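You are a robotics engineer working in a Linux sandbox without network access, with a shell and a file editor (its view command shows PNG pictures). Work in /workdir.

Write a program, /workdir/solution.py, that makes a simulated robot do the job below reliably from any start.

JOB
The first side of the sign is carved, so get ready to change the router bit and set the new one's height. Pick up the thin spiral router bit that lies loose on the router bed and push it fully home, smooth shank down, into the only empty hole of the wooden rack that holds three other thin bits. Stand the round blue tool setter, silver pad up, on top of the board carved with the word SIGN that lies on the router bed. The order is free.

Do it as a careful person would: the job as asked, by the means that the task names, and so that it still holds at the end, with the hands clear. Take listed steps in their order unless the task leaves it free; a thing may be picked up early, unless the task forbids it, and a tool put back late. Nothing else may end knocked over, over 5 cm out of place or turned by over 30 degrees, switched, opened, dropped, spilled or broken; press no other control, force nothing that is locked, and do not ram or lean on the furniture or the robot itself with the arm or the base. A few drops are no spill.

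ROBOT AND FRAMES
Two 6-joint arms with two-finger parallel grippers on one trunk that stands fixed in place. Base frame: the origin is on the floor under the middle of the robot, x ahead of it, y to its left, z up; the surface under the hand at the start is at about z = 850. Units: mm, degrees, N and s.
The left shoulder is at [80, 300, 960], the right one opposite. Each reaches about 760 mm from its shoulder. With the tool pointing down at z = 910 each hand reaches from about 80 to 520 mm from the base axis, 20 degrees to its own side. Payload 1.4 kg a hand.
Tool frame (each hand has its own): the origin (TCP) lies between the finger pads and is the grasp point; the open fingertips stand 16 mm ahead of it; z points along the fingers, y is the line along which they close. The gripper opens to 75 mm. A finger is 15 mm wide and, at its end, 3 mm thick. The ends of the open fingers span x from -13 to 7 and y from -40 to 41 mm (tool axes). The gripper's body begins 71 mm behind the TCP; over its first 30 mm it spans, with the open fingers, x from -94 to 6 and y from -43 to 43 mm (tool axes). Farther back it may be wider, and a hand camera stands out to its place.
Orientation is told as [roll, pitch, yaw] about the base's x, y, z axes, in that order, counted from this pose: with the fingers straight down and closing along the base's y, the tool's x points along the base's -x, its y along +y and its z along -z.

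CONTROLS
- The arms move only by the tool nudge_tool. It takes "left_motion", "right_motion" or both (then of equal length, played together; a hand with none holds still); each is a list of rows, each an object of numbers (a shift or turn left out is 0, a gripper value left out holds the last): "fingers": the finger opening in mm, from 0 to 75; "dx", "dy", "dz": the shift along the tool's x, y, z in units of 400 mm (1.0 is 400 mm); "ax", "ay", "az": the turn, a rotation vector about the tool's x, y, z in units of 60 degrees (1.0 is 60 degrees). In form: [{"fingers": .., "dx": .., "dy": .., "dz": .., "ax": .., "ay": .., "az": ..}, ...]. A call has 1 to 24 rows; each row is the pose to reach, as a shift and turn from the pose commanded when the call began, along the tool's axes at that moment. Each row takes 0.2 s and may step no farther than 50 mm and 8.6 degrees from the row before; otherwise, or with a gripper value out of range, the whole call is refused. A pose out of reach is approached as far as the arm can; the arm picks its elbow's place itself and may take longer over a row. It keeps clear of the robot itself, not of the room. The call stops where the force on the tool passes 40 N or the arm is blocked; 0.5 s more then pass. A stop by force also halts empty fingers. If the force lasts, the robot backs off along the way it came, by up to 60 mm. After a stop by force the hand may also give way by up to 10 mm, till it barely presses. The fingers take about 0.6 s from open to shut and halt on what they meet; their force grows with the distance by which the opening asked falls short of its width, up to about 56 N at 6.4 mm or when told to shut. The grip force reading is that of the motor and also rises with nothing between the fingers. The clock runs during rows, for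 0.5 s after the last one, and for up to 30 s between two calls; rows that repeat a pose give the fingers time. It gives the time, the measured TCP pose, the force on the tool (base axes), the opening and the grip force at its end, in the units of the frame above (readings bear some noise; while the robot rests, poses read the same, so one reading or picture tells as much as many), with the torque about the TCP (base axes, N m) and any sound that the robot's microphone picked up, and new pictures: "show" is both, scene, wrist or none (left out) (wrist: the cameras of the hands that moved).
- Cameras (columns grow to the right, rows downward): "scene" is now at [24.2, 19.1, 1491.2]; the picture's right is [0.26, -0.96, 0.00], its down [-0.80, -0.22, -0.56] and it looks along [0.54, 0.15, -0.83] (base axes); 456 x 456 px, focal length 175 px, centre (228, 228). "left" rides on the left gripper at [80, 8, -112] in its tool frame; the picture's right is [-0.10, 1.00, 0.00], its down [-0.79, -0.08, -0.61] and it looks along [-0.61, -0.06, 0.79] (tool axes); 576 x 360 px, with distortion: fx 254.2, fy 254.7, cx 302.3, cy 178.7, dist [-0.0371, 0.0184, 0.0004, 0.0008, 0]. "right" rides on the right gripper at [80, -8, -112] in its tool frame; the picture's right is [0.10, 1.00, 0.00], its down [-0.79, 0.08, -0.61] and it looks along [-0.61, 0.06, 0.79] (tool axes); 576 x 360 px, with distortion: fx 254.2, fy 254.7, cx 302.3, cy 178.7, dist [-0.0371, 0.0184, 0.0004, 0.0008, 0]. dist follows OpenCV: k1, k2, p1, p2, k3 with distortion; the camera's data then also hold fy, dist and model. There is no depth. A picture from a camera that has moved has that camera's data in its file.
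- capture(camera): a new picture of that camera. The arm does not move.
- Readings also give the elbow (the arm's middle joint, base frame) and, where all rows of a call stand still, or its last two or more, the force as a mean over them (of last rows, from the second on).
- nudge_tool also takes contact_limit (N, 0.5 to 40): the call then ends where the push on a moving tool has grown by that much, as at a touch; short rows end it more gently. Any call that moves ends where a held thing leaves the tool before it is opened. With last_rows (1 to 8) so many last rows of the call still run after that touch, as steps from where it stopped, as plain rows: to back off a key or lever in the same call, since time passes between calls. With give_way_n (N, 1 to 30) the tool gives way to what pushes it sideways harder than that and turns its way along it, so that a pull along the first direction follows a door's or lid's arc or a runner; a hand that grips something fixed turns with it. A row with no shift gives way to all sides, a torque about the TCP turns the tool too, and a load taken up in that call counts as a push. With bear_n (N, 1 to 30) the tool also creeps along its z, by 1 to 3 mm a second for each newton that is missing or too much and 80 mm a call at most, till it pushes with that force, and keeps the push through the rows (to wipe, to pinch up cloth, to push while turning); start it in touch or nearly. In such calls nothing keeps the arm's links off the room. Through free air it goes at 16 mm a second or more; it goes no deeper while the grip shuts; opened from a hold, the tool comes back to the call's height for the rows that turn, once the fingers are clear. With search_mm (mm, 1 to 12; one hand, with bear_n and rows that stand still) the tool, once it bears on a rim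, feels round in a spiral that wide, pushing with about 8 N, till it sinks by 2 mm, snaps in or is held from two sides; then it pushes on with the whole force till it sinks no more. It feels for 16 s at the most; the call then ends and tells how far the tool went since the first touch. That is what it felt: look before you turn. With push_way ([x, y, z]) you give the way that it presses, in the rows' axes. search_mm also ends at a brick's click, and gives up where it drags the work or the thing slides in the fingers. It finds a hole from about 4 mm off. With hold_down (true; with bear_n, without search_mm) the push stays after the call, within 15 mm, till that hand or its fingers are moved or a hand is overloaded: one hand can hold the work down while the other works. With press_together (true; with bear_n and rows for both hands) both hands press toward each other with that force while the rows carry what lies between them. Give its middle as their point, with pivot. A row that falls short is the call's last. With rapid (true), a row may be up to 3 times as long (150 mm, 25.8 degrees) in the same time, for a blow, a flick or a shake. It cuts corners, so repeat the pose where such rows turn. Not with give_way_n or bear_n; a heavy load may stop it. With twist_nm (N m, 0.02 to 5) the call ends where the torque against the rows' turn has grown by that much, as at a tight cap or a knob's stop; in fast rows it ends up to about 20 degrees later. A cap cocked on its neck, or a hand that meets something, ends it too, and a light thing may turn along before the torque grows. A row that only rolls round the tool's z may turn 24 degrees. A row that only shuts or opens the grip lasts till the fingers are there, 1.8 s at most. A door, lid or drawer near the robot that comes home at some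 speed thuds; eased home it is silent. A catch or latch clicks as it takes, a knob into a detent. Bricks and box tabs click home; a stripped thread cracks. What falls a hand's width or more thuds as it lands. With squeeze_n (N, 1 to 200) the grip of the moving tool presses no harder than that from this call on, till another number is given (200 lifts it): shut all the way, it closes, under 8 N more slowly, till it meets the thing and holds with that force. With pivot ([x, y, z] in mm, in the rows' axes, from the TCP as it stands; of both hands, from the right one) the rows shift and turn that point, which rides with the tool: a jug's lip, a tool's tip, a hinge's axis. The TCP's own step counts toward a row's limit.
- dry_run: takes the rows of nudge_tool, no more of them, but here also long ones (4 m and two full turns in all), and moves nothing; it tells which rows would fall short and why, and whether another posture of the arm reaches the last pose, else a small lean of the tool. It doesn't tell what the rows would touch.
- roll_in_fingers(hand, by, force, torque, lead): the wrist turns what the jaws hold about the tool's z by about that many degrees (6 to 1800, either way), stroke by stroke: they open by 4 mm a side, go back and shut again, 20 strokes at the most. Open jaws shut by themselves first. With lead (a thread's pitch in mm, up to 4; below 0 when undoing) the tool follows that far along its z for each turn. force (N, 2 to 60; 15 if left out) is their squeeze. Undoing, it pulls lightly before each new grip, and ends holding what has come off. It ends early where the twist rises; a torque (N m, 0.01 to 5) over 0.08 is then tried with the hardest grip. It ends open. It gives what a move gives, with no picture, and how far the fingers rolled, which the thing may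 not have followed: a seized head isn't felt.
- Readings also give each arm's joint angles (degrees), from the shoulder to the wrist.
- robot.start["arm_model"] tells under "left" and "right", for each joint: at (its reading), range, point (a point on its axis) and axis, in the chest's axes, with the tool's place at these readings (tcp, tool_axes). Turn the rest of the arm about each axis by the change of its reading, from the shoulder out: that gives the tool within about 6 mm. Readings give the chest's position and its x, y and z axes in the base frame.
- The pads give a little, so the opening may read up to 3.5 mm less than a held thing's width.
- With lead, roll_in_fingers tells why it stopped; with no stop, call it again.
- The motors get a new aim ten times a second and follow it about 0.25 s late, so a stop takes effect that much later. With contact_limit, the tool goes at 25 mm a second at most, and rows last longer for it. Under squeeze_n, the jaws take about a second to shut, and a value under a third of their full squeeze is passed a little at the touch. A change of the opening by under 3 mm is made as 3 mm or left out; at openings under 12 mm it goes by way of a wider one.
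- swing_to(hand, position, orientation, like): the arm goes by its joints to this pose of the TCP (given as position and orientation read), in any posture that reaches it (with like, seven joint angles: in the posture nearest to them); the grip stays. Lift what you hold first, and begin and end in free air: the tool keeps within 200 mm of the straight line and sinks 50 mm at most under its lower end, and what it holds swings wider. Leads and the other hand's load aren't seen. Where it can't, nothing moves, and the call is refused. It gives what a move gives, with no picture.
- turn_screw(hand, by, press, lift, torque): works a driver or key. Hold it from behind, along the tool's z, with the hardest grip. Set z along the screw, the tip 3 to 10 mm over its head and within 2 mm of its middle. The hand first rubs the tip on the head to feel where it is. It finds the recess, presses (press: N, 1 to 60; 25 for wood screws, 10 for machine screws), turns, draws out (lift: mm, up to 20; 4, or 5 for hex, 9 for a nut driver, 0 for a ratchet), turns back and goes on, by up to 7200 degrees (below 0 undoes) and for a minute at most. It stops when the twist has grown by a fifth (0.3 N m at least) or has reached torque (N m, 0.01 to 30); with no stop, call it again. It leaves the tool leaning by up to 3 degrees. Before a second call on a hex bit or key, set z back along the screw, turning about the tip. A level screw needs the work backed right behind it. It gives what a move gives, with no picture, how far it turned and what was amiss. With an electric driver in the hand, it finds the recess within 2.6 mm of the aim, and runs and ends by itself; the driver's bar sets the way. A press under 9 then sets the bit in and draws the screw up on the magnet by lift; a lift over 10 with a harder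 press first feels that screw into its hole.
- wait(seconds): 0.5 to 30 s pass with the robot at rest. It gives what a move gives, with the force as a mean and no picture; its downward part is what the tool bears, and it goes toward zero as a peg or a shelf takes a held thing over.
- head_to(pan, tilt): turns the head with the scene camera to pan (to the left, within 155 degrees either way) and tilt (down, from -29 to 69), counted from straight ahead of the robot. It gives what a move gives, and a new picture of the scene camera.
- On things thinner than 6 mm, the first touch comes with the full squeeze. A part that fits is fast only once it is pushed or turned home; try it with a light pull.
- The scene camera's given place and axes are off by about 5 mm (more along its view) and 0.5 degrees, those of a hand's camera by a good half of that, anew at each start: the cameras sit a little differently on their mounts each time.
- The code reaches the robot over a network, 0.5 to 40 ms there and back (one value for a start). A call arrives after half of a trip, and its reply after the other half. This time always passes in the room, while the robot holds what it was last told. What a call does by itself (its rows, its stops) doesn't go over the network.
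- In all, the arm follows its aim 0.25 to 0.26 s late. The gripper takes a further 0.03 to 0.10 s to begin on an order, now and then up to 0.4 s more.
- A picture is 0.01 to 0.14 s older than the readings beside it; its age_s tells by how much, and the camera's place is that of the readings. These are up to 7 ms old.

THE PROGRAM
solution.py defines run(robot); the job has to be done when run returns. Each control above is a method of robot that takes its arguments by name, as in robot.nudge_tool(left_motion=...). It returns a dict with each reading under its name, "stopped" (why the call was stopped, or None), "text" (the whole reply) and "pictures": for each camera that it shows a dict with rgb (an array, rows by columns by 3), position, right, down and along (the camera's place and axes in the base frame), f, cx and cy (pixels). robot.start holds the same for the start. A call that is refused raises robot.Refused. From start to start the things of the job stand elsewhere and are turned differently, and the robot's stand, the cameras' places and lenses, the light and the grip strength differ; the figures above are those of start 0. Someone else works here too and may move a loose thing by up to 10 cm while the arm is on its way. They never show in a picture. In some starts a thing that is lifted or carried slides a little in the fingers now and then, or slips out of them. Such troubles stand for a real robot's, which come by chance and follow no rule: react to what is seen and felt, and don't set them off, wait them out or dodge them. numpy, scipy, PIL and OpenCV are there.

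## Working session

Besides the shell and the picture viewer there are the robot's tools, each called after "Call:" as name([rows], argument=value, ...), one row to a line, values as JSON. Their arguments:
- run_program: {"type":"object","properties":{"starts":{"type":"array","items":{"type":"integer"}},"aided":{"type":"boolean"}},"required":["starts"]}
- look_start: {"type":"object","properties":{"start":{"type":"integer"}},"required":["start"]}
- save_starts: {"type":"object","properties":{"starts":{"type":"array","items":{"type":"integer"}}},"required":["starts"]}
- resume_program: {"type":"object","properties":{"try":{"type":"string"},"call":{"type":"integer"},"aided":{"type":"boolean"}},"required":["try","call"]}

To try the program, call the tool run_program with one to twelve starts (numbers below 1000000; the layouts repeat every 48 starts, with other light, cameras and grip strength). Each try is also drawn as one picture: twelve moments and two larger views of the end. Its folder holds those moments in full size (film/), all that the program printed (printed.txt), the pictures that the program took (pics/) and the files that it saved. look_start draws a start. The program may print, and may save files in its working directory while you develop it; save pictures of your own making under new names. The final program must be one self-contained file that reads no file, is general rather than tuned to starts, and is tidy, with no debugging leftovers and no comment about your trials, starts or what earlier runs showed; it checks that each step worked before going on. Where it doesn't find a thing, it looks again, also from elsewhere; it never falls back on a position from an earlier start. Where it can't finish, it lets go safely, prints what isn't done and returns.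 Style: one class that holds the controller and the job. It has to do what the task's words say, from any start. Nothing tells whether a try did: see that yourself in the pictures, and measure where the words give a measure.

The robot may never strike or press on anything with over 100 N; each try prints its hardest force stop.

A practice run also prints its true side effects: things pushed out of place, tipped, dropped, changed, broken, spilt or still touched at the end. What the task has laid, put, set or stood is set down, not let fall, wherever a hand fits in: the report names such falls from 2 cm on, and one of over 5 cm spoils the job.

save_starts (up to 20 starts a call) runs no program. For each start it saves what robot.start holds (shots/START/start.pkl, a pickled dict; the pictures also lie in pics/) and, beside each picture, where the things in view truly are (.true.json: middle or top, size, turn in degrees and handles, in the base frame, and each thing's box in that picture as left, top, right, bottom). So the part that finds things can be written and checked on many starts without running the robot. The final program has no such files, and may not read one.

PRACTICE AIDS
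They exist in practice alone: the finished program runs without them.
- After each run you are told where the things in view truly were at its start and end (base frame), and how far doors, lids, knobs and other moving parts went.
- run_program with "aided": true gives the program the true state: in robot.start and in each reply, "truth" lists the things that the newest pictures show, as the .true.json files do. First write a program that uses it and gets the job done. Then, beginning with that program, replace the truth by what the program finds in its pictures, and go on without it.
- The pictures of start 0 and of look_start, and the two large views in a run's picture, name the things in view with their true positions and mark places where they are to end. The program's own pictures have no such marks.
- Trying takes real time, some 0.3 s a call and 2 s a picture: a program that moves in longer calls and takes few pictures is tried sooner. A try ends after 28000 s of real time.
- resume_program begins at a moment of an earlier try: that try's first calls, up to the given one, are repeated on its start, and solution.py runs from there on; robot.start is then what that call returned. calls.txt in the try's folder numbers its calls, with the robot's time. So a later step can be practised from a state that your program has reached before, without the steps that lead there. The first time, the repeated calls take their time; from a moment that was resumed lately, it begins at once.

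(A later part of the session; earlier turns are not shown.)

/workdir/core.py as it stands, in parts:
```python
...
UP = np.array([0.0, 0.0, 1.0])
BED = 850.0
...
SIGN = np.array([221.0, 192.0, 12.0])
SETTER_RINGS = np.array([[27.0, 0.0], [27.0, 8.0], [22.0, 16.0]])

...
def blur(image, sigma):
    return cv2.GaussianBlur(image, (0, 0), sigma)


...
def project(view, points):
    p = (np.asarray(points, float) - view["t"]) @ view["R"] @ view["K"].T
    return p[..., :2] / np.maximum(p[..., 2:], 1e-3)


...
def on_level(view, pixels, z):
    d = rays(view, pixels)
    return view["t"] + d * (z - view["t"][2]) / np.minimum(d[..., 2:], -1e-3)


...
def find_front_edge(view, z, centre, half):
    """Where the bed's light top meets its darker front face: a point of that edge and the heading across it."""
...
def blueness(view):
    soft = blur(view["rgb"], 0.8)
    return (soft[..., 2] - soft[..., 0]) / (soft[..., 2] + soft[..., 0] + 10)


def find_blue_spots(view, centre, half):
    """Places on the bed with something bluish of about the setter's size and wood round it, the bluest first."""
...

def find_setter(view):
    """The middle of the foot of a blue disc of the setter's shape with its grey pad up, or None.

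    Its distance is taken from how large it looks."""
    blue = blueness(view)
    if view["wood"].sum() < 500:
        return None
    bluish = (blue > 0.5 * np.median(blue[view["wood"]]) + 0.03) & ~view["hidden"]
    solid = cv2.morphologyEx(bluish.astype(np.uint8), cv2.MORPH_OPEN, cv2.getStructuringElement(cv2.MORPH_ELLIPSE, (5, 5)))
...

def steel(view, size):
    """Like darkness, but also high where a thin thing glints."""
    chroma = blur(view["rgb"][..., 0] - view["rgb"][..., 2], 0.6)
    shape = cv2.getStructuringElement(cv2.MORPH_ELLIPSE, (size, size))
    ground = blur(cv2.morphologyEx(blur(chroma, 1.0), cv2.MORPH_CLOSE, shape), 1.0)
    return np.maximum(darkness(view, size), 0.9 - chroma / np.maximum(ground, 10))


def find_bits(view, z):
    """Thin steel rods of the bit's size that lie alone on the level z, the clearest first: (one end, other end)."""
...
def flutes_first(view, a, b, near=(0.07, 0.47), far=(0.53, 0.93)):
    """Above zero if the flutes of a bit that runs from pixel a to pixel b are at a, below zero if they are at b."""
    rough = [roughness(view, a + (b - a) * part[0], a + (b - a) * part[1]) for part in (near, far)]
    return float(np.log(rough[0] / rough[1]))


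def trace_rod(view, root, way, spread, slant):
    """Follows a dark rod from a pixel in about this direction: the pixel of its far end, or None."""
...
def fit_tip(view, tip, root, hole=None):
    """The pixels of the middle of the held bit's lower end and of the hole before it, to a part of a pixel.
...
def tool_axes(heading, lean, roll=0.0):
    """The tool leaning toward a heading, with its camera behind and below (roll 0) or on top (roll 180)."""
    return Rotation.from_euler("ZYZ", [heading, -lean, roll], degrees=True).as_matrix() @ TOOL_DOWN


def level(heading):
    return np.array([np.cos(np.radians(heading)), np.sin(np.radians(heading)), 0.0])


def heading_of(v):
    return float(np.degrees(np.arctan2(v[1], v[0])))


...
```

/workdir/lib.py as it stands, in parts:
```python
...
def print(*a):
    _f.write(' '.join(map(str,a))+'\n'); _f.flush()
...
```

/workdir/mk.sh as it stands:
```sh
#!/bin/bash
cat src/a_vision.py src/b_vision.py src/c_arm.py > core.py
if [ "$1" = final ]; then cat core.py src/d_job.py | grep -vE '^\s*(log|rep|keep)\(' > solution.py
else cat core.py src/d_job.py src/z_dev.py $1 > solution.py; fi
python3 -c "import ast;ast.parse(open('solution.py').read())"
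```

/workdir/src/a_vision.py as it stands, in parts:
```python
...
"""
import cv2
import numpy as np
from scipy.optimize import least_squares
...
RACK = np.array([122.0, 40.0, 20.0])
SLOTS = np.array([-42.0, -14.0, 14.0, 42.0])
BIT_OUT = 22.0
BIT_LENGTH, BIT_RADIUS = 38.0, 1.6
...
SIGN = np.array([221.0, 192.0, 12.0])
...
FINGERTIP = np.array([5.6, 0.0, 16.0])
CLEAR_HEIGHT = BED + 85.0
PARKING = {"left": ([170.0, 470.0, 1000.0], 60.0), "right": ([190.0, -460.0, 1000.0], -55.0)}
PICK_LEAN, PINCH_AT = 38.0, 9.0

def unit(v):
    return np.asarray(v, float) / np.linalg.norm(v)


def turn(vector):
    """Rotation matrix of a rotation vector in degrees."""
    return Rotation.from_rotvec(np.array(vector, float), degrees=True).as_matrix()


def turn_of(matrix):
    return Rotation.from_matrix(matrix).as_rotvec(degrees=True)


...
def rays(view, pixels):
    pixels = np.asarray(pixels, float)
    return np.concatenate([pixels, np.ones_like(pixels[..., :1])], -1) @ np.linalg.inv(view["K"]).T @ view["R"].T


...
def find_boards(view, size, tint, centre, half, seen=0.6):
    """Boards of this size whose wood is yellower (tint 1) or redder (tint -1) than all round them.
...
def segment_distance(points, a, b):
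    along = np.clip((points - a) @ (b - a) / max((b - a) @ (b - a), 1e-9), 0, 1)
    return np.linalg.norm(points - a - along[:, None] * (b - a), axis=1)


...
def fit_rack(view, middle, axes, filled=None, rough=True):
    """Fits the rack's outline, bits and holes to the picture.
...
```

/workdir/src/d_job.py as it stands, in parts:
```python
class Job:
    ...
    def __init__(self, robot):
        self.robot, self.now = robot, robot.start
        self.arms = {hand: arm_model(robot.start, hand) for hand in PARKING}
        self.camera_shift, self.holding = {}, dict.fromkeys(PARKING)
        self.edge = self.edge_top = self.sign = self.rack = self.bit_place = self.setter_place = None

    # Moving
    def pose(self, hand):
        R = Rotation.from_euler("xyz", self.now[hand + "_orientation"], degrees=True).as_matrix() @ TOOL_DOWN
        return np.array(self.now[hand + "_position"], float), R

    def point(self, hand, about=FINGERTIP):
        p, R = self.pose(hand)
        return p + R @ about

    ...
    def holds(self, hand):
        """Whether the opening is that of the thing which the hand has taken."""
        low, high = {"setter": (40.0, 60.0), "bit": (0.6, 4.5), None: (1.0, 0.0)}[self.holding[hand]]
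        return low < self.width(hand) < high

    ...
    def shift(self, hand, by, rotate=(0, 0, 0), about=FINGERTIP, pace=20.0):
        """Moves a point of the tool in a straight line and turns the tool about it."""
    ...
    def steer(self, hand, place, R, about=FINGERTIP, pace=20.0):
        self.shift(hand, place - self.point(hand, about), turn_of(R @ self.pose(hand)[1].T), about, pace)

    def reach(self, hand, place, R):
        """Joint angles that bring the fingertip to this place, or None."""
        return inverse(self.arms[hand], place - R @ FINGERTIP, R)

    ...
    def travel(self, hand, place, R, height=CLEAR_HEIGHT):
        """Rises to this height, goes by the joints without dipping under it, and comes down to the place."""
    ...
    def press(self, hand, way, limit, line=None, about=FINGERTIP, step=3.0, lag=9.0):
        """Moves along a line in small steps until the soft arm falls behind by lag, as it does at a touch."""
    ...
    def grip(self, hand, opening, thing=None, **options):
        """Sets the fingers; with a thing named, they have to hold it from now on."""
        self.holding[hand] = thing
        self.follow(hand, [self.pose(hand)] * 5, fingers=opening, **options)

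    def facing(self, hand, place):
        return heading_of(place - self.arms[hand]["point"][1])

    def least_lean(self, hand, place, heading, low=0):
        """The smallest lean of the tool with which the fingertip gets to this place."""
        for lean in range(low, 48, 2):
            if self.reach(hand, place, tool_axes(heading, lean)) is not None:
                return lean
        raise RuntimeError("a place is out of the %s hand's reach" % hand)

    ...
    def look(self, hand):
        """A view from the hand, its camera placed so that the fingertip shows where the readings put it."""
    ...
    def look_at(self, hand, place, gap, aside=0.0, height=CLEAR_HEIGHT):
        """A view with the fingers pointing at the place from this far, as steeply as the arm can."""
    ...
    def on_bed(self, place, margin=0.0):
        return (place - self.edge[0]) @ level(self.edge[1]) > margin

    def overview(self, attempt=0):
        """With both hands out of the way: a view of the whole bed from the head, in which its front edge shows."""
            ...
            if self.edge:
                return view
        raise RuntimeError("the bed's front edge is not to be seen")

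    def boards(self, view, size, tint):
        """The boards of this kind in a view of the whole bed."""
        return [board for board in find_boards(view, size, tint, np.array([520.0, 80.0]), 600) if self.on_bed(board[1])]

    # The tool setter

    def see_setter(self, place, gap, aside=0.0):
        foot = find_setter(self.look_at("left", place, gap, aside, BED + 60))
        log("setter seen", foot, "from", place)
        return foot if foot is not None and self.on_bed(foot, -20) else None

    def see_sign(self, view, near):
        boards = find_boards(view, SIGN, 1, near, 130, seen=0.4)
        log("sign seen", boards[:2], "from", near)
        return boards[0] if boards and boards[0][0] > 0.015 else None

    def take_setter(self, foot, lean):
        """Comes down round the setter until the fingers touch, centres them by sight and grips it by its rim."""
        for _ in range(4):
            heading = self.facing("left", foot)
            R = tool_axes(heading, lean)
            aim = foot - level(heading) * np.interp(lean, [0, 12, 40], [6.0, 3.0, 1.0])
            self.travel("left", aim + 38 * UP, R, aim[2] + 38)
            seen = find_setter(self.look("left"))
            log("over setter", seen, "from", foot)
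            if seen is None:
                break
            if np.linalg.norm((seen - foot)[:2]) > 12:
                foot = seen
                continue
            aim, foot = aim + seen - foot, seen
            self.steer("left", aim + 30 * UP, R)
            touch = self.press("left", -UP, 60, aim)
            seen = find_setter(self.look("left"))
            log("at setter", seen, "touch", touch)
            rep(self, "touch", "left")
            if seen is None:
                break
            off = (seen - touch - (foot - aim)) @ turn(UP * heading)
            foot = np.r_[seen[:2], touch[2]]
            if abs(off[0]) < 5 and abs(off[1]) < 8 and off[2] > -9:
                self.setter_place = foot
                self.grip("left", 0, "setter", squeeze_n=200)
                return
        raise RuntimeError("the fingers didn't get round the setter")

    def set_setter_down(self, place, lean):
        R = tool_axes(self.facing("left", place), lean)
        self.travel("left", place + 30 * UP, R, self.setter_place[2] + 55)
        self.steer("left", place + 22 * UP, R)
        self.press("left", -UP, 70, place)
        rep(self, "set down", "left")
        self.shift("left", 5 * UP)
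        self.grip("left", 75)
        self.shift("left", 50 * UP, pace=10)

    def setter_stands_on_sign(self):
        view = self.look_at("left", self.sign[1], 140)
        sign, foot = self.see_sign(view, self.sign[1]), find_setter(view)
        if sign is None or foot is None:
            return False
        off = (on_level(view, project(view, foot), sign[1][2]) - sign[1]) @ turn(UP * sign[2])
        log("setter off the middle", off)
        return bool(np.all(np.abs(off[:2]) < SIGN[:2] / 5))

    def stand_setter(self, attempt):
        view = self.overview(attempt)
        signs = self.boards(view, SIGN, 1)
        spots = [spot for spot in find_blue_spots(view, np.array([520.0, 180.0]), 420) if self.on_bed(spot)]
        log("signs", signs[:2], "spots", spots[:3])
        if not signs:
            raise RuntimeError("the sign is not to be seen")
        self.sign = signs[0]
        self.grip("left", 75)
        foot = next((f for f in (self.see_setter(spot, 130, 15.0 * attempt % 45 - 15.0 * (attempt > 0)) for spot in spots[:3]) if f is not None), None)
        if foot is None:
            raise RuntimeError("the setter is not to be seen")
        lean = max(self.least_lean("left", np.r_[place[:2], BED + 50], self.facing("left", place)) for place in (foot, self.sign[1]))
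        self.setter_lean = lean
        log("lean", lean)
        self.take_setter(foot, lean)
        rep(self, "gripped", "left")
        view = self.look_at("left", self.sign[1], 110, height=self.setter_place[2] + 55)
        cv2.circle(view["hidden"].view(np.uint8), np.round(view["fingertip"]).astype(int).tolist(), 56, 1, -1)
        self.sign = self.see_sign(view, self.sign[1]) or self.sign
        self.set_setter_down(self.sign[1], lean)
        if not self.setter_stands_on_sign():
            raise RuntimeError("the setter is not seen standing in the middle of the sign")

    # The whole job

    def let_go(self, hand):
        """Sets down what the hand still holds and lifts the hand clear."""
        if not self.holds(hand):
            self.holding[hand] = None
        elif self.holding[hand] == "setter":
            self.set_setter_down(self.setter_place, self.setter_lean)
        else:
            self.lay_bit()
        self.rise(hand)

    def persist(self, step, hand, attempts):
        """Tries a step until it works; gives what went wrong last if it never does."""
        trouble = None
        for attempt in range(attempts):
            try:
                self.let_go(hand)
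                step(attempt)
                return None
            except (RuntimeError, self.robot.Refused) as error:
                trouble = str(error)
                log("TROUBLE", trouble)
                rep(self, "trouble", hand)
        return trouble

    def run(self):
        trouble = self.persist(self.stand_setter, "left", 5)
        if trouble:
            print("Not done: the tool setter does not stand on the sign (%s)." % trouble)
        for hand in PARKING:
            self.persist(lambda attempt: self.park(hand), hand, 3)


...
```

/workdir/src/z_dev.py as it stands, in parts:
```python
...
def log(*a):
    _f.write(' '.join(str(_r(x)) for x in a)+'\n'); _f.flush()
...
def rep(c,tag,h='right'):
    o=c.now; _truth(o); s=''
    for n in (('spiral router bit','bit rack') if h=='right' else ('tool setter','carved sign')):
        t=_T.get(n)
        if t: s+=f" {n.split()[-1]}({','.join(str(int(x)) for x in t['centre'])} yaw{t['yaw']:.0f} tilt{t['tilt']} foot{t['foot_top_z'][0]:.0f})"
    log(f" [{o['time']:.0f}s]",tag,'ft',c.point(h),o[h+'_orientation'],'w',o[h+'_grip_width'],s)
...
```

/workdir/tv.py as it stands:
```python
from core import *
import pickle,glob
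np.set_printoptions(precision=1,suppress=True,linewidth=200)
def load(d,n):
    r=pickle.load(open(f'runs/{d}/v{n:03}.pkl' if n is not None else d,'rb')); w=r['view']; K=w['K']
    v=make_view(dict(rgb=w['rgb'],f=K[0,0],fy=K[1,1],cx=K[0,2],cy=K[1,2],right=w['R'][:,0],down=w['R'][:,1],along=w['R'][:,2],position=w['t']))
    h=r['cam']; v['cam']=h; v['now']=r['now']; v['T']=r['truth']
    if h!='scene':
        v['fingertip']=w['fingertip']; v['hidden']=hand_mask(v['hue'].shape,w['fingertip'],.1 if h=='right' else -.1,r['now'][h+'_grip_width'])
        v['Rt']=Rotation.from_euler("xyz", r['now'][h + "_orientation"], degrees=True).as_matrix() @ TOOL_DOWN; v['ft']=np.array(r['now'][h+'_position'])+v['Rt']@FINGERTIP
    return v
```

View /workdir/v/a.png

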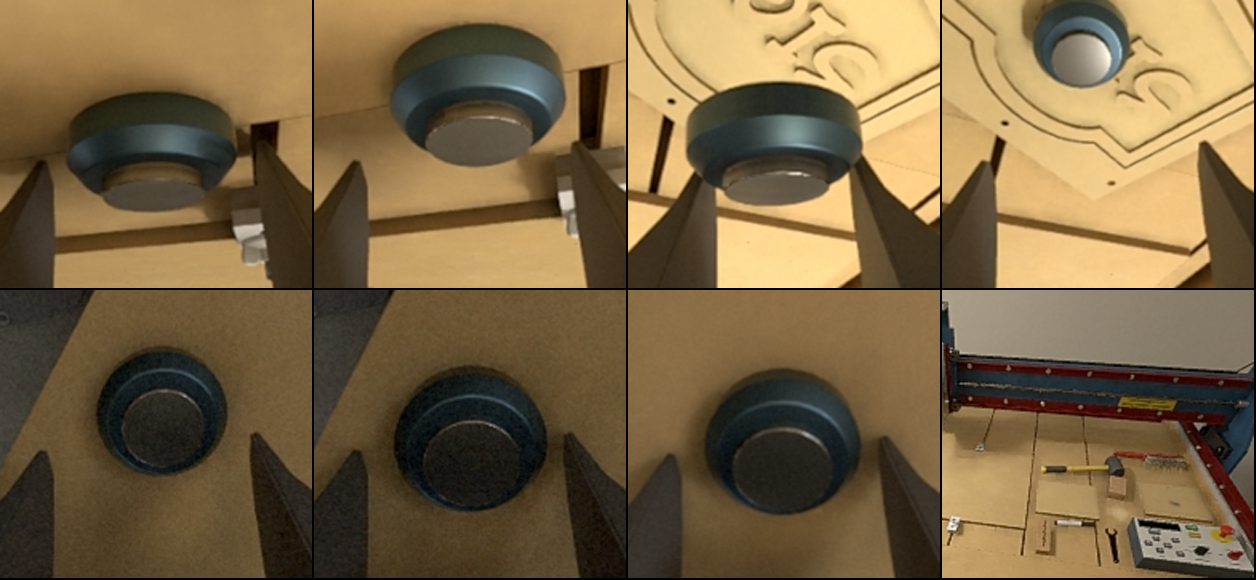

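```bash
cd /workdir && python3 - <<'E'
s=open('src/b_vision.py').read()
i=s.index('def find_setter(view)'); j=s.index('def steel')
new='''def fit_setter(view, foot):
    """Fits the setter's outline to where the wood's colour ends: its foot, and the share of the outline that fits."""
    shape = np.array([level(a) * radius + UP * z for a in range(0, 360, 6) for radius, z in SETTER_RINGS])
    layers = np.dstack([blur(view["rgb"][..., 0] - view["rgb"][..., 2], 0.7), view["hidden"]]).astype(np.float32)
    for span in (14, 7, 4, 3):
        rim = shape[cv2.convexHull(project(view, foot + shape).astype(np.float32), returnPoints=False)[:, 0]]
        uv = project(view, foot + rim)
        along = np.roll(uv, -1, 0) - np.roll(uv, 1, 0)
        out = along[:, ::-1] * [1, -1] / np.linalg.norm(along, axis=1)[:, None]
        steps = np.arange(-span - 1, span + 1.1, 0.25)
        cuts = cv2.remap(layers, (uv[:, None] + out[:, None] * steps[:, None]).astype(np.float32), None, cv2.INTER_LINEAR)
        rise = (cuts[:, 8:, 0] - cuts[:, :-8, 0]) * (cuts[:, 8:, 1] == 0)
        clear = rise.max(1) > max(5.0, 0.4 * np.median(rise.max(1)))
        if clear.sum() < 20:
            return foot, 0.0
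        edge = uv + out * steps[4 + rise.argmax(1), None]
        misfit = lambda p: np.r_[((project(view, p + rim) - edge) * out).sum(1)[clear], 0.1 * (p[2] - BED)]
        foot = least_squares(misfit, foot, loss="cauchy", f_scale=span / 4).x
    return foot, float((np.abs(misfit(foot)[:-1]) < 1.2).sum() / len(rim))


def find_setter(view):
    """The middle of the foot of a blue disc of the setter's shape with its grey pad up, or None."""
    blue = blueness(view)
    bluish = cv2.morphologyEx(((blue > -0.03) & ~view["hidden"]).astype(np.uint8), cv2.MORPH_CLOSE, np.ones((5, 5)))
    count, labels, stats, _ = cv2.connectedComponentsWithStats(cv2.morphologyEx(bluish, cv2.MORPH_OPEN, np.ones((3, 3))))
    best = (0.55, None)
    for i in range(1, count):
        middle = stats[i, :2] + stats[i, 2:4] / 2
        guess = on_level(view, middle, BED + 9) - 9 * UP
        size = stats[i, 2:4].max() / (2 * SETTER_RINGS[0, 0] * view["K"][0, 0] / np.linalg.norm(guess - view["t"]))
        if stats[i, 4] < 100 or not 0.55 < size < 1.8:
            continue
        tint = np.percentile(blue[labels == i], 80)
        foot, fit = fit_setter(view, guess) if tint > 0.06 else (None, 0.0)
        if fit > best[0] and abs(foot[2] - BED) < 45:
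            pad = project(view, foot + SETTER_RINGS[-1, 1] * UP + [8 * level(a) for a in range(0, 360, 30)])
            if np.median(cv2.remap(blue, pad[None].astype(np.float32), None, cv2.INTER_LINEAR)) < tint - 0.05:
                best = (fit, foot)
    return best[1]


'''
open('src/b_vision.py','w').write(s[:i]+new+s[j:])
s=open('src/a_vision.py').read()
s=s.replace('[[27.0, 0.0], [27.0, 8.0], [22.0, 16.0]]','[[27.0, 0.0], [27.0, 9.0], [21.0, 16.0], [17.0, 20.0]]')
open('src/a_vision.py','w').write(s)
E
./mk.sh; cat > t17.py <<'E'
from tv import *
import core,sys
for d in sys.argv[1:]:
  o=[]
  for f in sorted(glob.glob(f'runs/{d}/v*.pkl')):
    v=load(f,None)
    if v['cam']!='left' or v['now']['left_grip_width']<70: continue
    s=find_setter(v)
    o.append(f"{f[-7:-4]} h{v['ft'][2]-850:.0f}:"+('None' if s is None else f"z{s[2]:.1f},{fit_setter(v,s)[1]:.2f}"))
  print(d,' | '.join(o))
E
python3 t17.py 020_start0 020_start3 020_start22
```

```text
020_start0 002 h103:None | 003 h122:z850.1,0.95 | 004 h15:z852.4,0.95 | 005 h34:z853.1,0.97 | 006 h1:z852.5,0.89 | 008 h103:z848.1,0.56 | 009 h125:z850.7,0.98 | 010 h14:z852.3,0.97 | 012 h116:z848.9,0.92 | 013 h16:z852.1,0.95 | 014 h38:z852.5,0.97 | 015 h1:z852.2,0.89 | 018 h123:z861.0,0.94 | 019 h30:z863.8,0.85 | 021 h124:z860.3,0.90 | 022 h30:z863.2,0.86
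020_start3 002 h130:z848.8,1.00 | 003 h22:z847.6,0.72 | 004 h28:z850.1,0.90 | 005 h3:z851.9,0.67 | 008 h130:z849.0,1.00 | 009 h24:z849.5,0.94 | 010 h34:z853.0,0.85 | 011 h3:z851.8,0.76 | 014 h131:z846.8,1.00 | 015 h22:z847.7,0.90 | 016 h1:z849.3,0.64 | 019 h129:z846.5,1.00 | 020 h19:z847.7,0.92 | 021 h29:z849.9,0.85 | 022 h1:z849.8,0.71
020_start22 002 h132:z843.1,1.00 | 003 h20:None | 005 h131:z845.6,1.00 | 006 h21:z845.0,0.98 | 007 h31:z846.4,0.95 | 008 h1:z846.1,0.72 | 010 h116:None | 011 h130:z846.5,1.00 | 012 h24:z844.4,0.94 | 013 h28:z846.1,0.94 | 014 h1:z846.4,0.73 | 016 h152:z859.6,0.90
```

```bash
cd /workdir && python3 - <<'E'
s=open('src/d_job.py').read()
i=s.index('    # The tool setter'); j=s.index('    # The whole job')
new='''    # The tool setter

    def see_sign(self, view):
        """Takes the sign's place from a view of the left hand; tells whether it shows there."""
        if self.holding["left"]:
            view["hidden"] |= np.hypot(*(np.indices(view["hidden"].shape).T - view["fingertip"][::-1]).T) < 56
        boards = [board for board in find_boards(view, SIGN, 1, self.sign[1], 130, seen=0.35) if board[0] > 0.015]
        log("sign seen", boards[:2], "from", self.sign[1])
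        self.sign = boards[0] if boards else self.sign
        return bool(boards)

    def on_letters(self, view, foot):
        """Whether a setter with this foot stands in the sign's middle, where the letters bear it level."""
        off = (on_level(view, project(view, foot), self.sign[1][2]) - self.sign[1]) @ turn(UP * self.sign[2])
        log("setter off the middle", off)
        return abs(off[0]) < 30 and abs(off[1]) < 20

    def take_setter(self, foot):
        """Comes down round the setter until the fingers touch, centres them by sight and grips it by its rim."""
        for _ in range(5):
            heading = self.facing("left", foot)
            R = tool_axes(heading, self.least_lean("left", foot, heading, self.setter_lean))
            back = level(heading) * np.interp(self.setter_lean, [0, 12, 40], [6.0, 3.0, 1.0])
            self.travel("left", foot - back + 38 * UP, R, foot[2] + 38)
            expected, foot = foot, find_setter(self.look("left"))
            log("over setter", foot, "from", expected)
            if foot is None:
                break
            if np.linalg.norm(foot - expected) > 12:
                continue
            self.steer("left", foot - back + 28 * UP, R)
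            touch = self.press("left", -UP, 60, foot - back)
            foot = find_setter(self.look("left"))
            log("at setter", foot, "touch", touch)
            rep(self, "touch", "left")
            if foot is None:
                break
            off = (foot - back - touch) @ turn(UP * heading)
            if abs(off[0]) < 4 and abs(off[1]) < 7 and off[2] > -11:
                self.setter_place = np.r_[foot[:2], touch[2]]
                self.grip("left", 0, "setter", squeeze_n=200)
                return
        raise RuntimeError("the fingers didn't get round the setter")

    def carry_setter(self, place, gap):
        """Brings the setter over a place, leaning the hand as it did when it took it."""
        heading, over = self.facing("left", place), place + gap * UP
        R = tool_axes(heading, self.least_lean("left", over, heading, self.setter_lean))
        self.travel("left", over, R, over[2] if np.linalg.norm(over - self.point("left")) < 50 else BED + 55)

    def set_setter_down(self, place):
        self.carry_setter(place, 22)
        self.press("left", -UP, 70, place)
        rep(self, "set down", "left")
        self.shift("left", 5 * UP)
        self.grip("left", 75)
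        self.shift("left", 50 * UP, pace=10)

    def stand_setter(self, attempt):
        view = self.overview(attempt)
        signs = self.boards(view, SIGN, 1)
        spots = [spot for spot in find_blue_spots(view, np.array([520.0, 180.0]), 420) if self.on_bed(spot)]
        log("signs", signs[:2], "spots", spots[:3])
        if not signs:
            raise RuntimeError("the sign is not to be seen")
        self.sign = signs[0]
        self.grip("left", 75)
        for spot in spots[:3]:
            view = self.look_at("left", spot, 130, [0, 15, -15][attempt % 3])
            foot = find_setter(view)
            log("setter seen", foot, "from", spot)
            if foot is not None and self.on_bed(foot, -25):
                break
        else:
            raise RuntimeError("the setter is not to be seen")
        if np.linalg.norm(foot - self.sign[1]) < 80 and self.see_sign(view) and self.on_letters(view, foot):
            return
        headings = [self.facing("left", place) for place in (foot, self.sign[1])]
        self.setter_lean = max(self.least_lean("left", np.r_[place[:2], BED + 45] + 15 * level(heading), heading)
                               for place, heading in zip((foot, self.sign[1]), headings))
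        log("lean", self.setter_lean)
        self.take_setter(foot)
        rep(self, "gripped", "left")
        if not self.see_sign(self.look_at("left", self.sign[1], 110, height=BED + 55)):
            raise RuntimeError("the sign is not where it was")
        self.carry_setter(self.sign[1], 40)
        self.see_sign(self.look("left"))
        rep(self, "over sign", "left")
        self.set_setter_down(self.sign[1])
        view = self.look_at("left", self.sign[1], 130)
        foot = find_setter(view)
        rep(self, "checked", "left")
        if foot is None or not self.see_sign(view) or not self.on_letters(view, foot):
            raise RuntimeError("the setter is not seen standing in the middle of the sign")

    # Finding and taking the bit

    def hole(self):
        return self.rack["middle"] + SLOTS[self.slot] * self.rack["axes"][:, 0]

    def see_rack(self, view, near):
        """Takes the pose of a rack with three bits, or four once it is known, from a view of the right hand."""
        for _, middle, yaw in find_boards(view, RACK, -1, near, 130)[:2]:
            axes = turn(UP * yaw)
            if self.rack and axes[:, 0] @ self.rack["axes"][:, 0] < 0:
                axes = turn(UP * 180) @ axes
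            rack = fit_rack(view, middle, axes)
            log("rack", rack and [rack[k] for k in ("middle", "stems", "holes", "contrast", "misfit")])
            if rack is None or rack["contrast"] < 0.025:
                continue
            empty = np.flatnonzero(rack["stems"] < 0.25)
            if len(empty) == 1 and rack["holes"][empty[0]] > 0.3:
                self.rack, self.slot = rack, int(empty[0])
                return True
            if len(empty) == 0 and self.rack and np.linalg.norm(rack["middle"] - near) < 50:
                self.rack = rack
                return True
        return False

    def locate_rack(self, attempt):
        """Looks for the rack where it was, then wherever the head sees such a board; gives the view that shows it."""
        for from_head in (False, True)[self.rack is None:]:
            places = [board[1] for board in self.boards(self.overview(attempt), RACK, -1)[:3]] if from_head else [self.rack["middle"]]
            log("rack places", places)
            for place in places:
                view = self.look_at("right", place + 15 * level(self.facing("right", place)), 90, [0, 15, -15][attempt % 3])
                if self.see_rack(view, place):
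                    return view
        raise RuntimeError("the rack is not to be seen")

    def from_rack(self, places):
        ends = self.rack["middle"] + np.outer(SLOTS[[0, -1]], self.rack["axes"][:, 0])
        return segment_distance(np.array(places)[:, :2], *ends[:, :2])

    def clear_spot(self, depth):
        """A place before the right arm, this far behind the bed's edge, away from the rack and the loose bit."""
        across, side = level(self.edge[1]), level(self.edge[1] + 90)
        places = [self.edge[0] + across * depth + side * (y - self.edge[0][1]) for y in (-220, -160, -280, -100, -340)]
        room = self.from_rack(places)
        if self.bit_place is not None and not self.holding["right"]:
            room = np.minimum(room, np.linalg.norm(np.array(places) - self.bit_place, axis=1))
        return places[int(np.argmax(np.minimum(room, 80)))]

    def feel_edge(self):
        """Finds the bed's front edge by sight and its height by touch, both as the right arm reads them."""
        across, place = level(self.edge[1]), self.clear_spot(0)
        self.edge_lean = self.least_lean("right", place + 40 * across + 40 * UP, self.edge[1])
        R = tool_axes(self.edge[1], self.edge_lean)
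        self.travel("right", place + 15 * across + 35 * UP, R)
        edge = find_front_edge(self.look("right"), BED, place, 70)
        log("edge", edge, "from", place)
        if edge is None:
            raise RuntimeError("the hand doesn't see the bed's front edge")
        self.steer("right", edge[0] + 18 * across + 26 * UP, R)
        touch = self.press("right", -UP, 45, edge[0] + 18 * across)
        edge = find_front_edge(self.look("right"), touch[2], edge[0], 50)
        log("edge", edge, "touch", touch)
        if edge is None or not 4 < (touch - edge[0]) @ across < 40:
            raise RuntimeError("the fingers didn't touch the bed by its front edge")
        self.edge_top = edge[0]

    def bits_in(self, view, z=BED):
        return [ends for ends in find_bits(view, z) if self.on_bed(ends.mean(0), -20) and self.from_rack(ends).min() > 15]

    def examine_bit(self, ends):
        """Looks closely at what seems to be the bit: its fluted end and its other end, or None."""
        evidence = 0.0
        for gap, aside in ((62, 0), (38, 20), (38, -20)):
            middle = ends.mean(0)
            view = self.look_at("right", middle + 22 * level(self.facing("right", middle)), gap, aside, BED + 55)
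            seen = sorted(self.bits_in(view), key=lambda e: np.linalg.norm(e.mean(0) - middle))
            log("close look", [e.ravel() for e in seen])
            if not seen or np.linalg.norm(seen[0].mean(0) - middle) > 130:
                return None
            moved = np.linalg.norm(seen[0].mean(0) - middle) > 25
            ends = seen[0] if (seen[0][1] - seen[0][0]) @ (ends[1] - ends[0]) > 0 else seen[0][::-1]
            evidence = 0.0 if moved else evidence + flutes_first(view, *project(view, ends))
            log("flutes", evidence)
            if abs(evidence) > 0.8:
                break
        return ends if evidence >= 0 else ends[::-1]

    def locate_bit(self, view):
        """Searches this view, then the place where the bit was last, then the bed all round: its two ends."""
        centre = self.rack["middle"] - RACK[2] * UP if self.bit_place is None else self.bit_place
        across, side = level(self.edge[1]), level(self.edge[1] + 90)
        grid = [self.edge[0] + across * depth + side * along for depth in (60, 170, 280) for along in range(-400, 301, 140)]
        for place in [None, centre] + sorted(grid, key=lambda p: np.linalg.norm(p - centre)):
            if place is not None:
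                if self.reach("right", place, tool_axes(self.facing("right", place), 44)) is None:
                    continue
                view = self.look_at("right", place, 120)
            log("search", place, [e.mean(0) for e in self.bits_in(view)])
            for rough in self.bits_in(view)[:2]:
                ends = self.examine_bit(rough)
                if ends is not None:
                    self.bit_place = ends.mean(0)
                    return ends
        raise RuntimeError("the loose bit is not to be seen")

    def can_pinch(self, place, heading, lean):
        """Whether the hand gets to the place in this attitude, with its camera clear of the rack."""
        R = tool_axes(heading, lean)
        camera = place + R @ (CAMERA_CORNER - FINGERTIP)
        return (level(heading) @ level(self.facing("right", place)) > -0.2
                and (camera[2] > BED + 60 or self.from_rack([camera])[0] > 55)
                and all(self.reach("right", place + UP * z, R) is not None for z in (0, 30)))

    def pinch_bit(self, ends, at, heading, lean):
        """Touches the bed astride the bit, this far from its fluted end, checks that by sight and grips."""
        R = tool_axes(heading, lean)
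        slant = abs(unit(ends[1] - ends[0]) @ R[:, 1])
        room = min(26 + 45 * slant, max(14.0, 2 * self.from_rack(ends).min() - 58))
        for _ in range(5):
            aim = ends[0] + at * unit(ends[1] - ends[0])
            self.travel("right", aim + 24 * UP, R, BED + (24 if np.linalg.norm(aim - self.point("right")) < 35 else 55))
            self.grip("right", room)
            touch = self.press("right", -UP, 50, aim)
            seen = sorted(self.bits_in(self.look("right"), touch[2]), key=lambda e: np.linalg.norm(e.mean(0) - ends.mean(0)))
            rep(self, "at bit")
            if not seen or np.linalg.norm(seen[0].mean(0) - ends.mean(0)) > 30:
                break
            ends = seen[0] if (seen[0][1] - seen[0][0]) @ (ends[1] - ends[0]) > 0 else seen[0][::-1]
            off = (ends[0] + at * unit(ends[1] - ends[0]) - touch) @ turn(UP * heading)
            log("pinch off", off, "length", np.linalg.norm(ends[1] - ends[0]))
            if abs(off[0]) < 3 and abs(off[1]) < 5:
                self.grip("right", 0, "bit", squeeze_n=200)
                rep(self, "pinched")
                return
        raise RuntimeError("the fingers didn't get astride the bit")

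    def lay_bit(self, roll=None):
        """Lays the bit flat in a clear spot, letting it turn in the fingers as it meets the bed."""
        place = self.clear_spot(65)
        heading = self.facing("right", place)
        lean = self.least_lean("right", place + 60 * UP, heading)
        R = tool_axes(heading, PICK_LEAN) if roll is None else tool_axes(heading, lean, roll)
        way = unit(unit(R[:, 0] * [1, 1, 0]) - UP)
        self.travel("right", place - 56 * way, R)
        self.grip("right", 0, "bit", squeeze_n=EASED_GRIP)
        self.bit_place = self.press("right", way, 90)
        self.shift("right", -5 * way)
        self.grip("right", 16, squeeze_n=200)
        self.shift("right", 40 * UP, pace=8)
        rep(self, "laid")

    def take_bit(self, ends):
        """Pinches the bit by its flutes with the shank ahead and gives True, or else lays it so that this can be done."""
        axis = heading_of(ends[1] - ends[0])
        for lean, off in product((PICK_LEAN, PICK_LEAN + 5), (0, 12, -12, 24, -24)):
            if self.can_pinch(ends[0], axis + off, lean):
                self.pinch_bit(ends, PINCH_AT, axis + off, lean)
                return True
        grasps = sorted(product(range(0, 44, 6), range(-45, 46, 15), (0, 180)), key=lambda g: g[0] + 1.5 * abs(g[1]) + g[2] / 20)
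        for lean, off, flip in grasps:
            if self.can_pinch(ends.mean(0), axis + off + flip, lean):
                self.pinch_bit(ends, BIT_LENGTH / 2, axis + off + flip, lean)
                self.lay_bit(-100.0 if flip else 0.0)
                return False
        raise RuntimeError("the bit lies where the hand can't take it")

    # Racking the bit

    def lean(self, hand):
        z = self.pose(hand)[1][:, 2]
        return float(np.degrees(np.arctan2(z @ level(self.edge[1]), -z[2])))

    def swing_upright(self, lean):
        """Lays the pinched bit flat against the bed's front face, so that it hangs plumb with the hand at this lean."""
        across, R = level(self.edge[1]), tool_axes(self.edge[1], self.edge_lean)
        start = self.edge_top - 42 * across + 4 * UP
        self.travel("right", start + 20 * UP, R, BED + 55)
        self.steer("right", start, R, pace=5)
        self.steer("right", start, R)
        rep(self, "before edge")
        self.grip("right", 0, "bit", squeeze_n=EASED_GRIP)
        touch = self.press("right", across, 56, start, step=4.0, lag=12.0)
        rep(self, "at edge")
        for _ in range(14):
            if self.lean("right") < lean:
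                self.shift("right", UP * 0.3 * (start[2] + 1 - self.point("right")[2]), -5 * level(self.edge[1] + 90), pace=2)
        self.grip("right", 0, "bit", squeeze_n=200)
        rep(self, "upright")
        lean, past = self.lean("right"), (self.point("right") - self.edge_top) @ across
        log("lean", lean, "past", past, "touch", (touch - self.edge_top) @ across)
        self.shift("right", -25 * across, pace=4)
        self.rise("right")
        if abs(past) > 8:
            raise RuntimeError("the bit didn't come to lie against the bed's front face")
        return lean

    def see_held_bit(self, view, tip=None, hole=None):
        """Finds the hanging bit's lower end, afresh or near the pixel where it was, and marks the bit as hiding."""
        root = view["fingertip"]
        tip = trace_rod(view, root, np.array([0.1, -0.995]), 3, 0.15) if tip is None else tip
        bit = None if tip is None else fit_tip(view, tip, root, hole)
        if bit is None or bit["bit_dark"] < 0.25:
            raise RuntimeError("the bit is not seen hanging from the fingers")
        return bit

    def hide_bit(self, view, tip):
        pixels = np.indices(view["hidden"].shape)[::-1].reshape(2, -1).T
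        view["hidden"] |= segment_distance(pixels, tip, view["fingertip"]).reshape(view["hidden"].shape) < 7
        return view

    def refit_rack(self, view, tip):
        rack = fit_rack(self.hide_bit(view, tip), self.rack["middle"], self.rack["axes"], [i != self.slot for i in range(4)])
        if rack is None or rack["contrast"] < 0.02 or np.delete(rack["stems"], self.slot).min() < 0.2:
            raise RuntimeError("the rack is not seen under the bit")
        self.rack = rack

    def bring_bit_over_hole(self, lean):
        """Carries the hanging bit over the hole and squares it to the rack; gives its end's pixel and tool offset."""
        view = self.look("right")
        first = self.see_held_bit(view)
        flutes = flutes_first(view, view["fingertip"], first["tip"], (0.08, 0.36), (0.6, 0.92))
        log("hanging", first["tip"] - view["fingertip"], first["bit_dark"], "flutes", flutes)
        rep(self, "hanging")
        if flutes < -0.5:
            raise RuntimeError("the bit hangs with its flutes down")
        for _ in range(3):
            expected, heading = self.hole(), self.facing("right", self.hole())
            R = tool_axes(heading, lean)
            self.travel("right", expected + 62 * UP - 15 * level(heading), R)
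            view = self.look("right")
            if not self.see_rack(self.hide_bit(view, first["tip"]), self.rack["middle"]):
                raise RuntimeError("the rack is not seen under the bit")
            if np.linalg.norm(self.hole() - expected) < 30:
                break
        bit = self.see_held_bit(view)
        log("over rack", bit["tip"] - view["fingertip"], bit["bit_dark"])
        if np.linalg.norm(bit["tip"] - first["tip"]) > 4:
            raise RuntimeError("the bit has slid in the fingers")
        (p, axes), sight = self.pose("right"), unit(rays(view, bit["tip"]))
        plumb = axes @ R.T @ -UP
        pinch = self.point("right") + 1.5 * level(heading)
        distance = np.linalg.lstsq(np.column_stack([sight, -plumb]), pinch - view["t"], rcond=None)[0]
        about = axes.T @ (view["t"] + distance[0] * sight - p)
        log("range, length", distance)
        if not 19 < distance[1] < 37:
            raise RuntimeError("the bit doesn't stand out of the fingers far enough")
        for height in (20, 14):
            self.steer("right", self.hole() + height * UP, R, about, pace=8)
            view = self.look("right")
            self.refit_rack(view, bit["tip"])
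            across = unit(np.cross(rays(view, bit["tip"]), rays(view, bit["tip"] + 40 * bit["way"])))
            side, axes = self.pose("right")[1][:, 1], self.pose("right")[1]
            tilt = np.degrees(self.rack["axes"][:, 2] @ across) * np.sign(across @ side)
            R = turn(level(heading) * np.clip(tilt, -8, 8)) @ turn(side * (turn_of(R @ axes.T) @ side)) @ axes
            log("tilt", tilt, "up", self.rack["axes"][:, 2])
            rep(self, "square")
        return bit["tip"], about, R

    def approach(self, place, R, about):
        """Brings the bit's end down to a place a little over the rack, in steps that the joints' friction lets through."""
        self.steer("right", np.r_[place[:2], max(place[2] + 8, self.point("right", about)[2])], R, about, pace=6)
        for _ in range(14):
            off = place - self.point("right", about)
            if off[2] > -1:
                break
            self.shift("right", np.r_[0.7 * off[:2], max(0.8 * off[2], -3.0)], pace=1.5)

    def peck(self, goal, about):
        """Lowers the bit's end onto the goal until it rests or has sunk past it; gives the place that it got to."""
        still = 0
        for _ in range(30):
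            before = self.point("right", about)
            off = goal - before
            self.shift("right", np.r_[np.clip(0.7 * off[:2], -0.8, 0.8) * (off[2] < -0.4), -1.2], pace=0.6)
            here = self.point("right", about)
            still = still + 1 if before[2] - here[2] < 0.35 else 0
            if here[2] < goal[2] - 4 or still >= (3 if off[2] > -1.5 else 7):
                break
        return here

    def find_hole(self, tip, about, R):
        """Pecks at the hole, aiming by sight each time, until the bit sinks in; gives the mouth of the hole."""
        mouth = self.hole()
        beside = mouth + 8 * self.rack["axes"][:, 0] * np.sign(SLOTS[self.slot])
        self.steer("right", beside + 12 * UP, R, about, pace=5)
        tops = [self.press("right", -UP, 26, beside, about, step=1.5, lag=6.0)[2]]
        log("top", tops, "seen", mouth[2])
        for count in range(PECKS):
            self.shift("right", 24 * UP, pace=8)
            top = np.median(tops[-5:])
            self.approach(np.r_[mouth[:2], top + 4.5], R, about)
            view, here = self.look("right"), self.point("right", about)
            self.refit_rack(view, tip)
            modelled = project(view, self.hole())
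            bit = self.see_held_bit(view, tip, modelled)
            tip, seen = bit["tip"], bit["hole_dark"] > 0.5 and np.linalg.norm(bit["hole"] - modelled) < 1.5
            upright = turn(np.degrees(np.cross(self.rack["axes"][:, 2], UP)))
            to_tip, to_hole = (upright @ unit(rays(view, pixel)) for pixel in (tip, bit["hole"] if seen else modelled))
            to_tip *= np.linalg.norm(here - view["t"])
            mouth = here + to_hole * (to_tip[2] - here[2] + top) / to_hole[2] - to_tip
            if np.linalg.norm((mouth - here)[:2]) > 2.5:
                log("peck", count, "far", mouth - here)
                continue
            end = self.peck(mouth, about)
            log("peck", count, "tip", tip - view["fingertip"], "hole-model", bit["hole"] - modelled, seen, "aim", mouth - here, "end", end - mouth)
            rep(self, "  ")
            if end[2] < top - 3:
                return mouth
            tops.append(end[2] + 0.1)
        raise RuntimeError("the bit didn't find the hole")

    def standing_height(self, view):
        """How far the bit in the hole that was empty stands out of the rack, or None if there is none."""
        heights = np.arange(0, BIT_LENGTH + 1)
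        line = project(view, self.hole() + np.outer(heights, self.rack["axes"][:, 2]))
        end = trace_rod(view, line[0], unit(line[-1] - line[0]), 2, 0.15) if self.rack["stems"][self.slot] > 0.25 else None
        return None if end is None else heights[np.argmin(np.linalg.norm(line - end, axis=1))]

    def rack_bit(self, attempt):
        self.grip("right", 0)
        view = self.locate_rack(attempt)
        if self.rack["stems"][self.slot] < 0.25:
            ends = self.locate_bit(view)
            if self.edge_top is None:
                self.feel_edge()
                ends = self.locate_bit(self.look_at("right", self.bit_place, 90))
            for _ in range(3):
                if self.take_bit(ends):
                    break
                self.grip("right", 0)
                ends = self.locate_bit(self.look_at("right", self.bit_place, 90))
            else:
                raise RuntimeError("the bit can't be laid the right way round")
            hole = self.hole()
            lean = self.swing_upright(max(23, self.least_lean("right", hole + 60 * UP, self.facing("right", hole))))
            tip, about, R = self.bring_bit_over_hole(lean)
            mouth = self.find_hole(tip, about, R)
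            depth = mouth[2] - self.press("right", -UP, 22, mouth, about, step=2.0, lag=16.0)[2]
            log("depth", depth, self.now["right_wrist_force"])
            rep(self, "home")
            self.shift("right", 12 * UP, pace=4)
            self.grip("right", 20)
            rep(self, "released")
            self.shift("right", 45 * UP, pace=8)
            view = self.locate_rack(attempt)
        height = self.standing_height(view)
        log("height", height)
        rep(self, "end")
        if height is None or abs(height - BIT_OUT) > 4:
            raise RuntimeError("the bit is not seen fully home in the rack")

'''
s=s[:i]+new+s[j:]
s=s.replace('''        self.edge = self.edge_top = self.sign = self.rack = self.bit_place = self.setter_place = None
''','''        self.edge = self.edge_top = self.edge_lean = None
        self.sign = self.setter_place = self.setter_lean = None
        self.rack = self.slot = self.bit_place = None
''')
s=s.replace('''        if not self.holds(hand):
            self.holding[hand] = None
''','''        if not self.holds(hand):
            if self.holding[hand] == "bit":
                self.bit_place = np.r_[self.point(hand)[:2], BED]
            self.holding[hand] = None
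''').replace('self.set_setter_down(self.setter_place, self.setter_lean)','self.set_setter_down(self.setter_place)')
s=s.replace('''        trouble = self.persist(self.stand_setter, "left", 5)
        if trouble:
            print("Not done: the tool setter does not stand on the sign (%s)." % trouble)
''','''        trouble = self.persist(self.stand_setter, "left", 6)
        if trouble:
            print("Not done: the tool setter does not stand on the sign (%s)." % trouble)
        trouble = self.persist(self.rack_bit, "right", 3)
        if trouble:
            print("Not done: the spiral bit is not home in the rack (%s)." % trouble)
''')
open('src/d_job.py','w').write(s)
s=open('src/a_vision.py').read()
s=s.replace('import cv2\n','from itertools import product\n\nimport cv2\n',1).replace('PICK_LEAN, PINCH_AT = 38.0, 9.0','PICK_LEAN, PINCH_AT, EASED_GRIP, PECKS = 38.0, 9.0, 15.0, 24').replace('CLEAR_HEIGHT =','CAMERA_CORNER = np.array([97.0, 0.0, -99.0])\nCLEAR_HEIGHT =')
open('src/a_vision.py','w').write(s)
E
./mk.sh
```

```text
(no output)
```

Call:
run_program(starts=[3,0], aided=true)

```text
start 3: the program ran to its end; ended at 640 s after 689 calls; force stops 0; side effects: none; picture: runs/021_start3/film.png
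truly, at the start (base frame, mm): spiral router bit middle [419.0, -180.0, 852.0], turned 90.0 degrees; front bit rack hole top [430.0, -278.0, 854.0], turned 180.0 degrees; tool setter middle [409.0, 127.0, 858.0], turned 33.0 degrees; carved sign middle [485.0, 397.0, 856.0], turned 77.0 degrees; engraving router bit middle [430.0, -306.0, 873.0], turned 180.0 degrees; bit rack middle [430.0, -320.0, 860.0], turned 180.0 degrees; ball-nose router bit middle [430.0, -334.0, 873.0], turned 180.0 degrees; tool setter pad middle [409.0, 127.0, 868.0], slid to -0.0 (shut 0.0, open 3.0); forward jog key middle [570.0, -453.0, 903.0], slid to -0.0 (shut 0.0, open 3.0); collet spanner middle [623.0, -348.0, 852.0], turned 0.0 degrees; locating pin middle [560.0, -125.0, 876.0], turned -90.0 degrees; hold-down clamp middle [611.0, 171.0, 860.0], turned 91.0 degrees; locating pin middle [590.0, -125.0, 876.0], turned -90.0 degrees; down jog key middle [566.0, -508.0, 903.0], slid to -0.0 (shut 0.0, open 3.0); right jog key middle [595.0, -480.0, 903.0], slid to -0.0 (shut 0.0, open 3.0); back jog key middle [620.0, -453.0, 903.0], slid to -0.0 (shut 0.0, open 3.0)
truly, at the end (base frame, mm): front bit rack hole top [430.0, -278.0, 854.0], turned 180.0 degrees; tool setter middle [486.0, 139.0, 858.0], turned 34.0 degrees; carved sign middle [485.0, 397.0, 856.0], turned 77.0 degrees; fine router bit middle [430.0, -362.0, 873.0], turned 180.0 degrees; ball-nose router bit middle [430.0, -334.0, 873.0], turned 180.0 degrees; bit rack middle [430.0, -320.0, 860.0], turned 180.0 degrees; engraving router bit middle [430.0, -306.0, 873.0], turned 180.0 degrees; down jog key middle [566.0, -508.0, 903.0], slid to -0.0 (shut 0.0, open 3.0); forward jog key middle [570.0, -453.0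, 903.0], slid to -0.0 (shut 0.0, open 3.0); program dial middle [585.0, -565.0, 909.0], turned to 180.0 degrees (shut 0.0, open 180.0); right jog key middle [595.0, -480.0, 903.0], slid to -0.0 (shut 0.0, open 3.0); left jog key middle [595.0, -426.0, 903.0], slid to -0.0 (shut 0.0, open 3.0); back jog key middle [620.0, -453.0, 903.0], slid to -0.0 (shut 0.0, open 3.0); power switch middle [585.0, -655.0, 909.0], turned to 0.0 degrees (shut 0.0, open 90.0); up jog key middle [622.0, -508.0, 903.0], slid to -0.0 (shut 0.0, open 3.0)
truly, parts that move: tool setter pad slides from 0 (shut) to 3 (open) mm: -0 at the start, -0 to -0 on the way, -0 at the end; forward jog key slides from 0 (shut) to 3 (open) mm: -0 at the start, -0 to -0 on the way, -0 at the end; down jog key slides from 0 (shut) to 3 (open) mm: -0 at the start, -0 to -0 on the way, -0 at the end; right jog key slides from 0 (shut) to 3 (open) mm: -0 at the start, -0 to -0 on the way, -0 at the end; back jog key slides from 0 (shut) to 3 (open) mm: -0 at the start, -0 to -0 on the way, -0 at the end; program dial turns from 0 (shut) to 180 (open) degrees: 180 at the start, 180 to 180 on the way, 180 at the end; up jog key slides from 0 (shut) to 3 (open) mm: -0 at the start, -0 to -0 on the way, -0 at the end; power switch turns from 0 (shut) to 90 (open) degrees: 0 at the start, 0 to 0 on the way, 0 at the end
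Not done: the tool setter does not stand on the sign (the fingers didn't get round the setter).
Not done: the spiral bit is not home in the rack (the fingers didn't get astride the bit).

start 0: the program ran to its end; ended at 187 s after 175 calls; force stops 0; side effects: none; picture: runs/021_start0/film.png
truly, at the start (base frame, mm): front bit rack hole top [530.0, -228.0, 854.0], turned 180.0 degrees; tool setter middle [623.0, 185.0, 858.0], turned 68.0 degrees; carved sign middle [537.0, 498.0, 856.0], turned -120.0 degrees; ball-nose router bit middle [530.0, -284.0, 873.0], turned 180.0 degrees; bit rack middle [530.0, -270.0, 860.0], turned 180.0 degrees; engraving router bit middle [530.0, -256.0, 873.0], turned 180.0 degrees; down jog key middle [666.0, -458.0, 903.0], slid to -0.0 (shut 0.0, open 3.0); hold-down clamp middle [711.0, 221.0, 860.0], turned 91.0 degrees; collet spanner middle [723.0, -298.0, 852.0], turned 0.0 degrees; locating pin middle [660.0, -75.0, 876.0], turned -90.0 degrees; program dial middle [685.0, -515.0, 909.0], turned to 180.0 degrees (shut 0.0, open 180.0); locating pin middle [690.0, -75.0, 876.0], turned -90.0 degrees; pin block middle [705.0, -75.0, 860.0], turned -90.0 degrees; locating pin middle [720.0, -75.0, 876.0], turned -90.0 degrees; marker pen middle [794.0, -178.0, 859.0], turned -84.0 degrees; locating pin middle [750.0, -75.0, 876.0], turned -90.0 degrees
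truly, at the end (base frame, mm): front bit rack hole top [530.0, -228.0, 854.0], turned 180.0 degrees; tool setter middle [560.0, 505.0, 869.0], turned 104.0 degrees; carved sign middle [537.0, 498.0, 856.0], turned -120.0 degrees; fine router bit middle [530.0, -312.0, 873.0], turned 180.0 degrees; ball-nose router bit middle [530.0, -284.0, 873.0], turned 180.0 degrees; tool setter pad middle [561.0, 504.0, 879.0], slid to -0.0 (shut 0.0, open 3.0); bit rack middle [530.0, -270.0, 860.0], turned 180.0 degrees
truly, parts that move: down jog key slides from 0 (shut) to 3 (open) mm: -0 at the start, -0 to -0 on the way, -0 at the end; program dial turns from 0 (shut) to 180 (open) degrees: 180 at the start, 180 to 180 on the way, 180 at the end; tool setter pad slides from 0 (shut) to 3 (open) mm: -0 at the start, -0 to -0 on the way, -0 at the end; power switch turns from 0 (shut) to 90 (open) degrees: 0 at the start, 0 to 0 on the way, 0 at the end; emergency stop button slides from 0 (shut) to 8 (open) mm: 0 at the start, 0 to 0 on the way, 0 at the end; forward jog key slides from 0 (shut) to 3 (open) mm: -0 at the start, -0 to -0 on the way, -0 at the end; left jog key slides from 0 (shut) to 3 (open) mm: -0 at the start, -0 to -0 on the way, -0 at the end; right jog key slides from 0 (shut) to 3 (open) mm: -0 at the start, -0 to -0 on the way, -0 at the end
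Not done: the spiral bit is not home in the rack (the fingers didn't get astride the bit).
```

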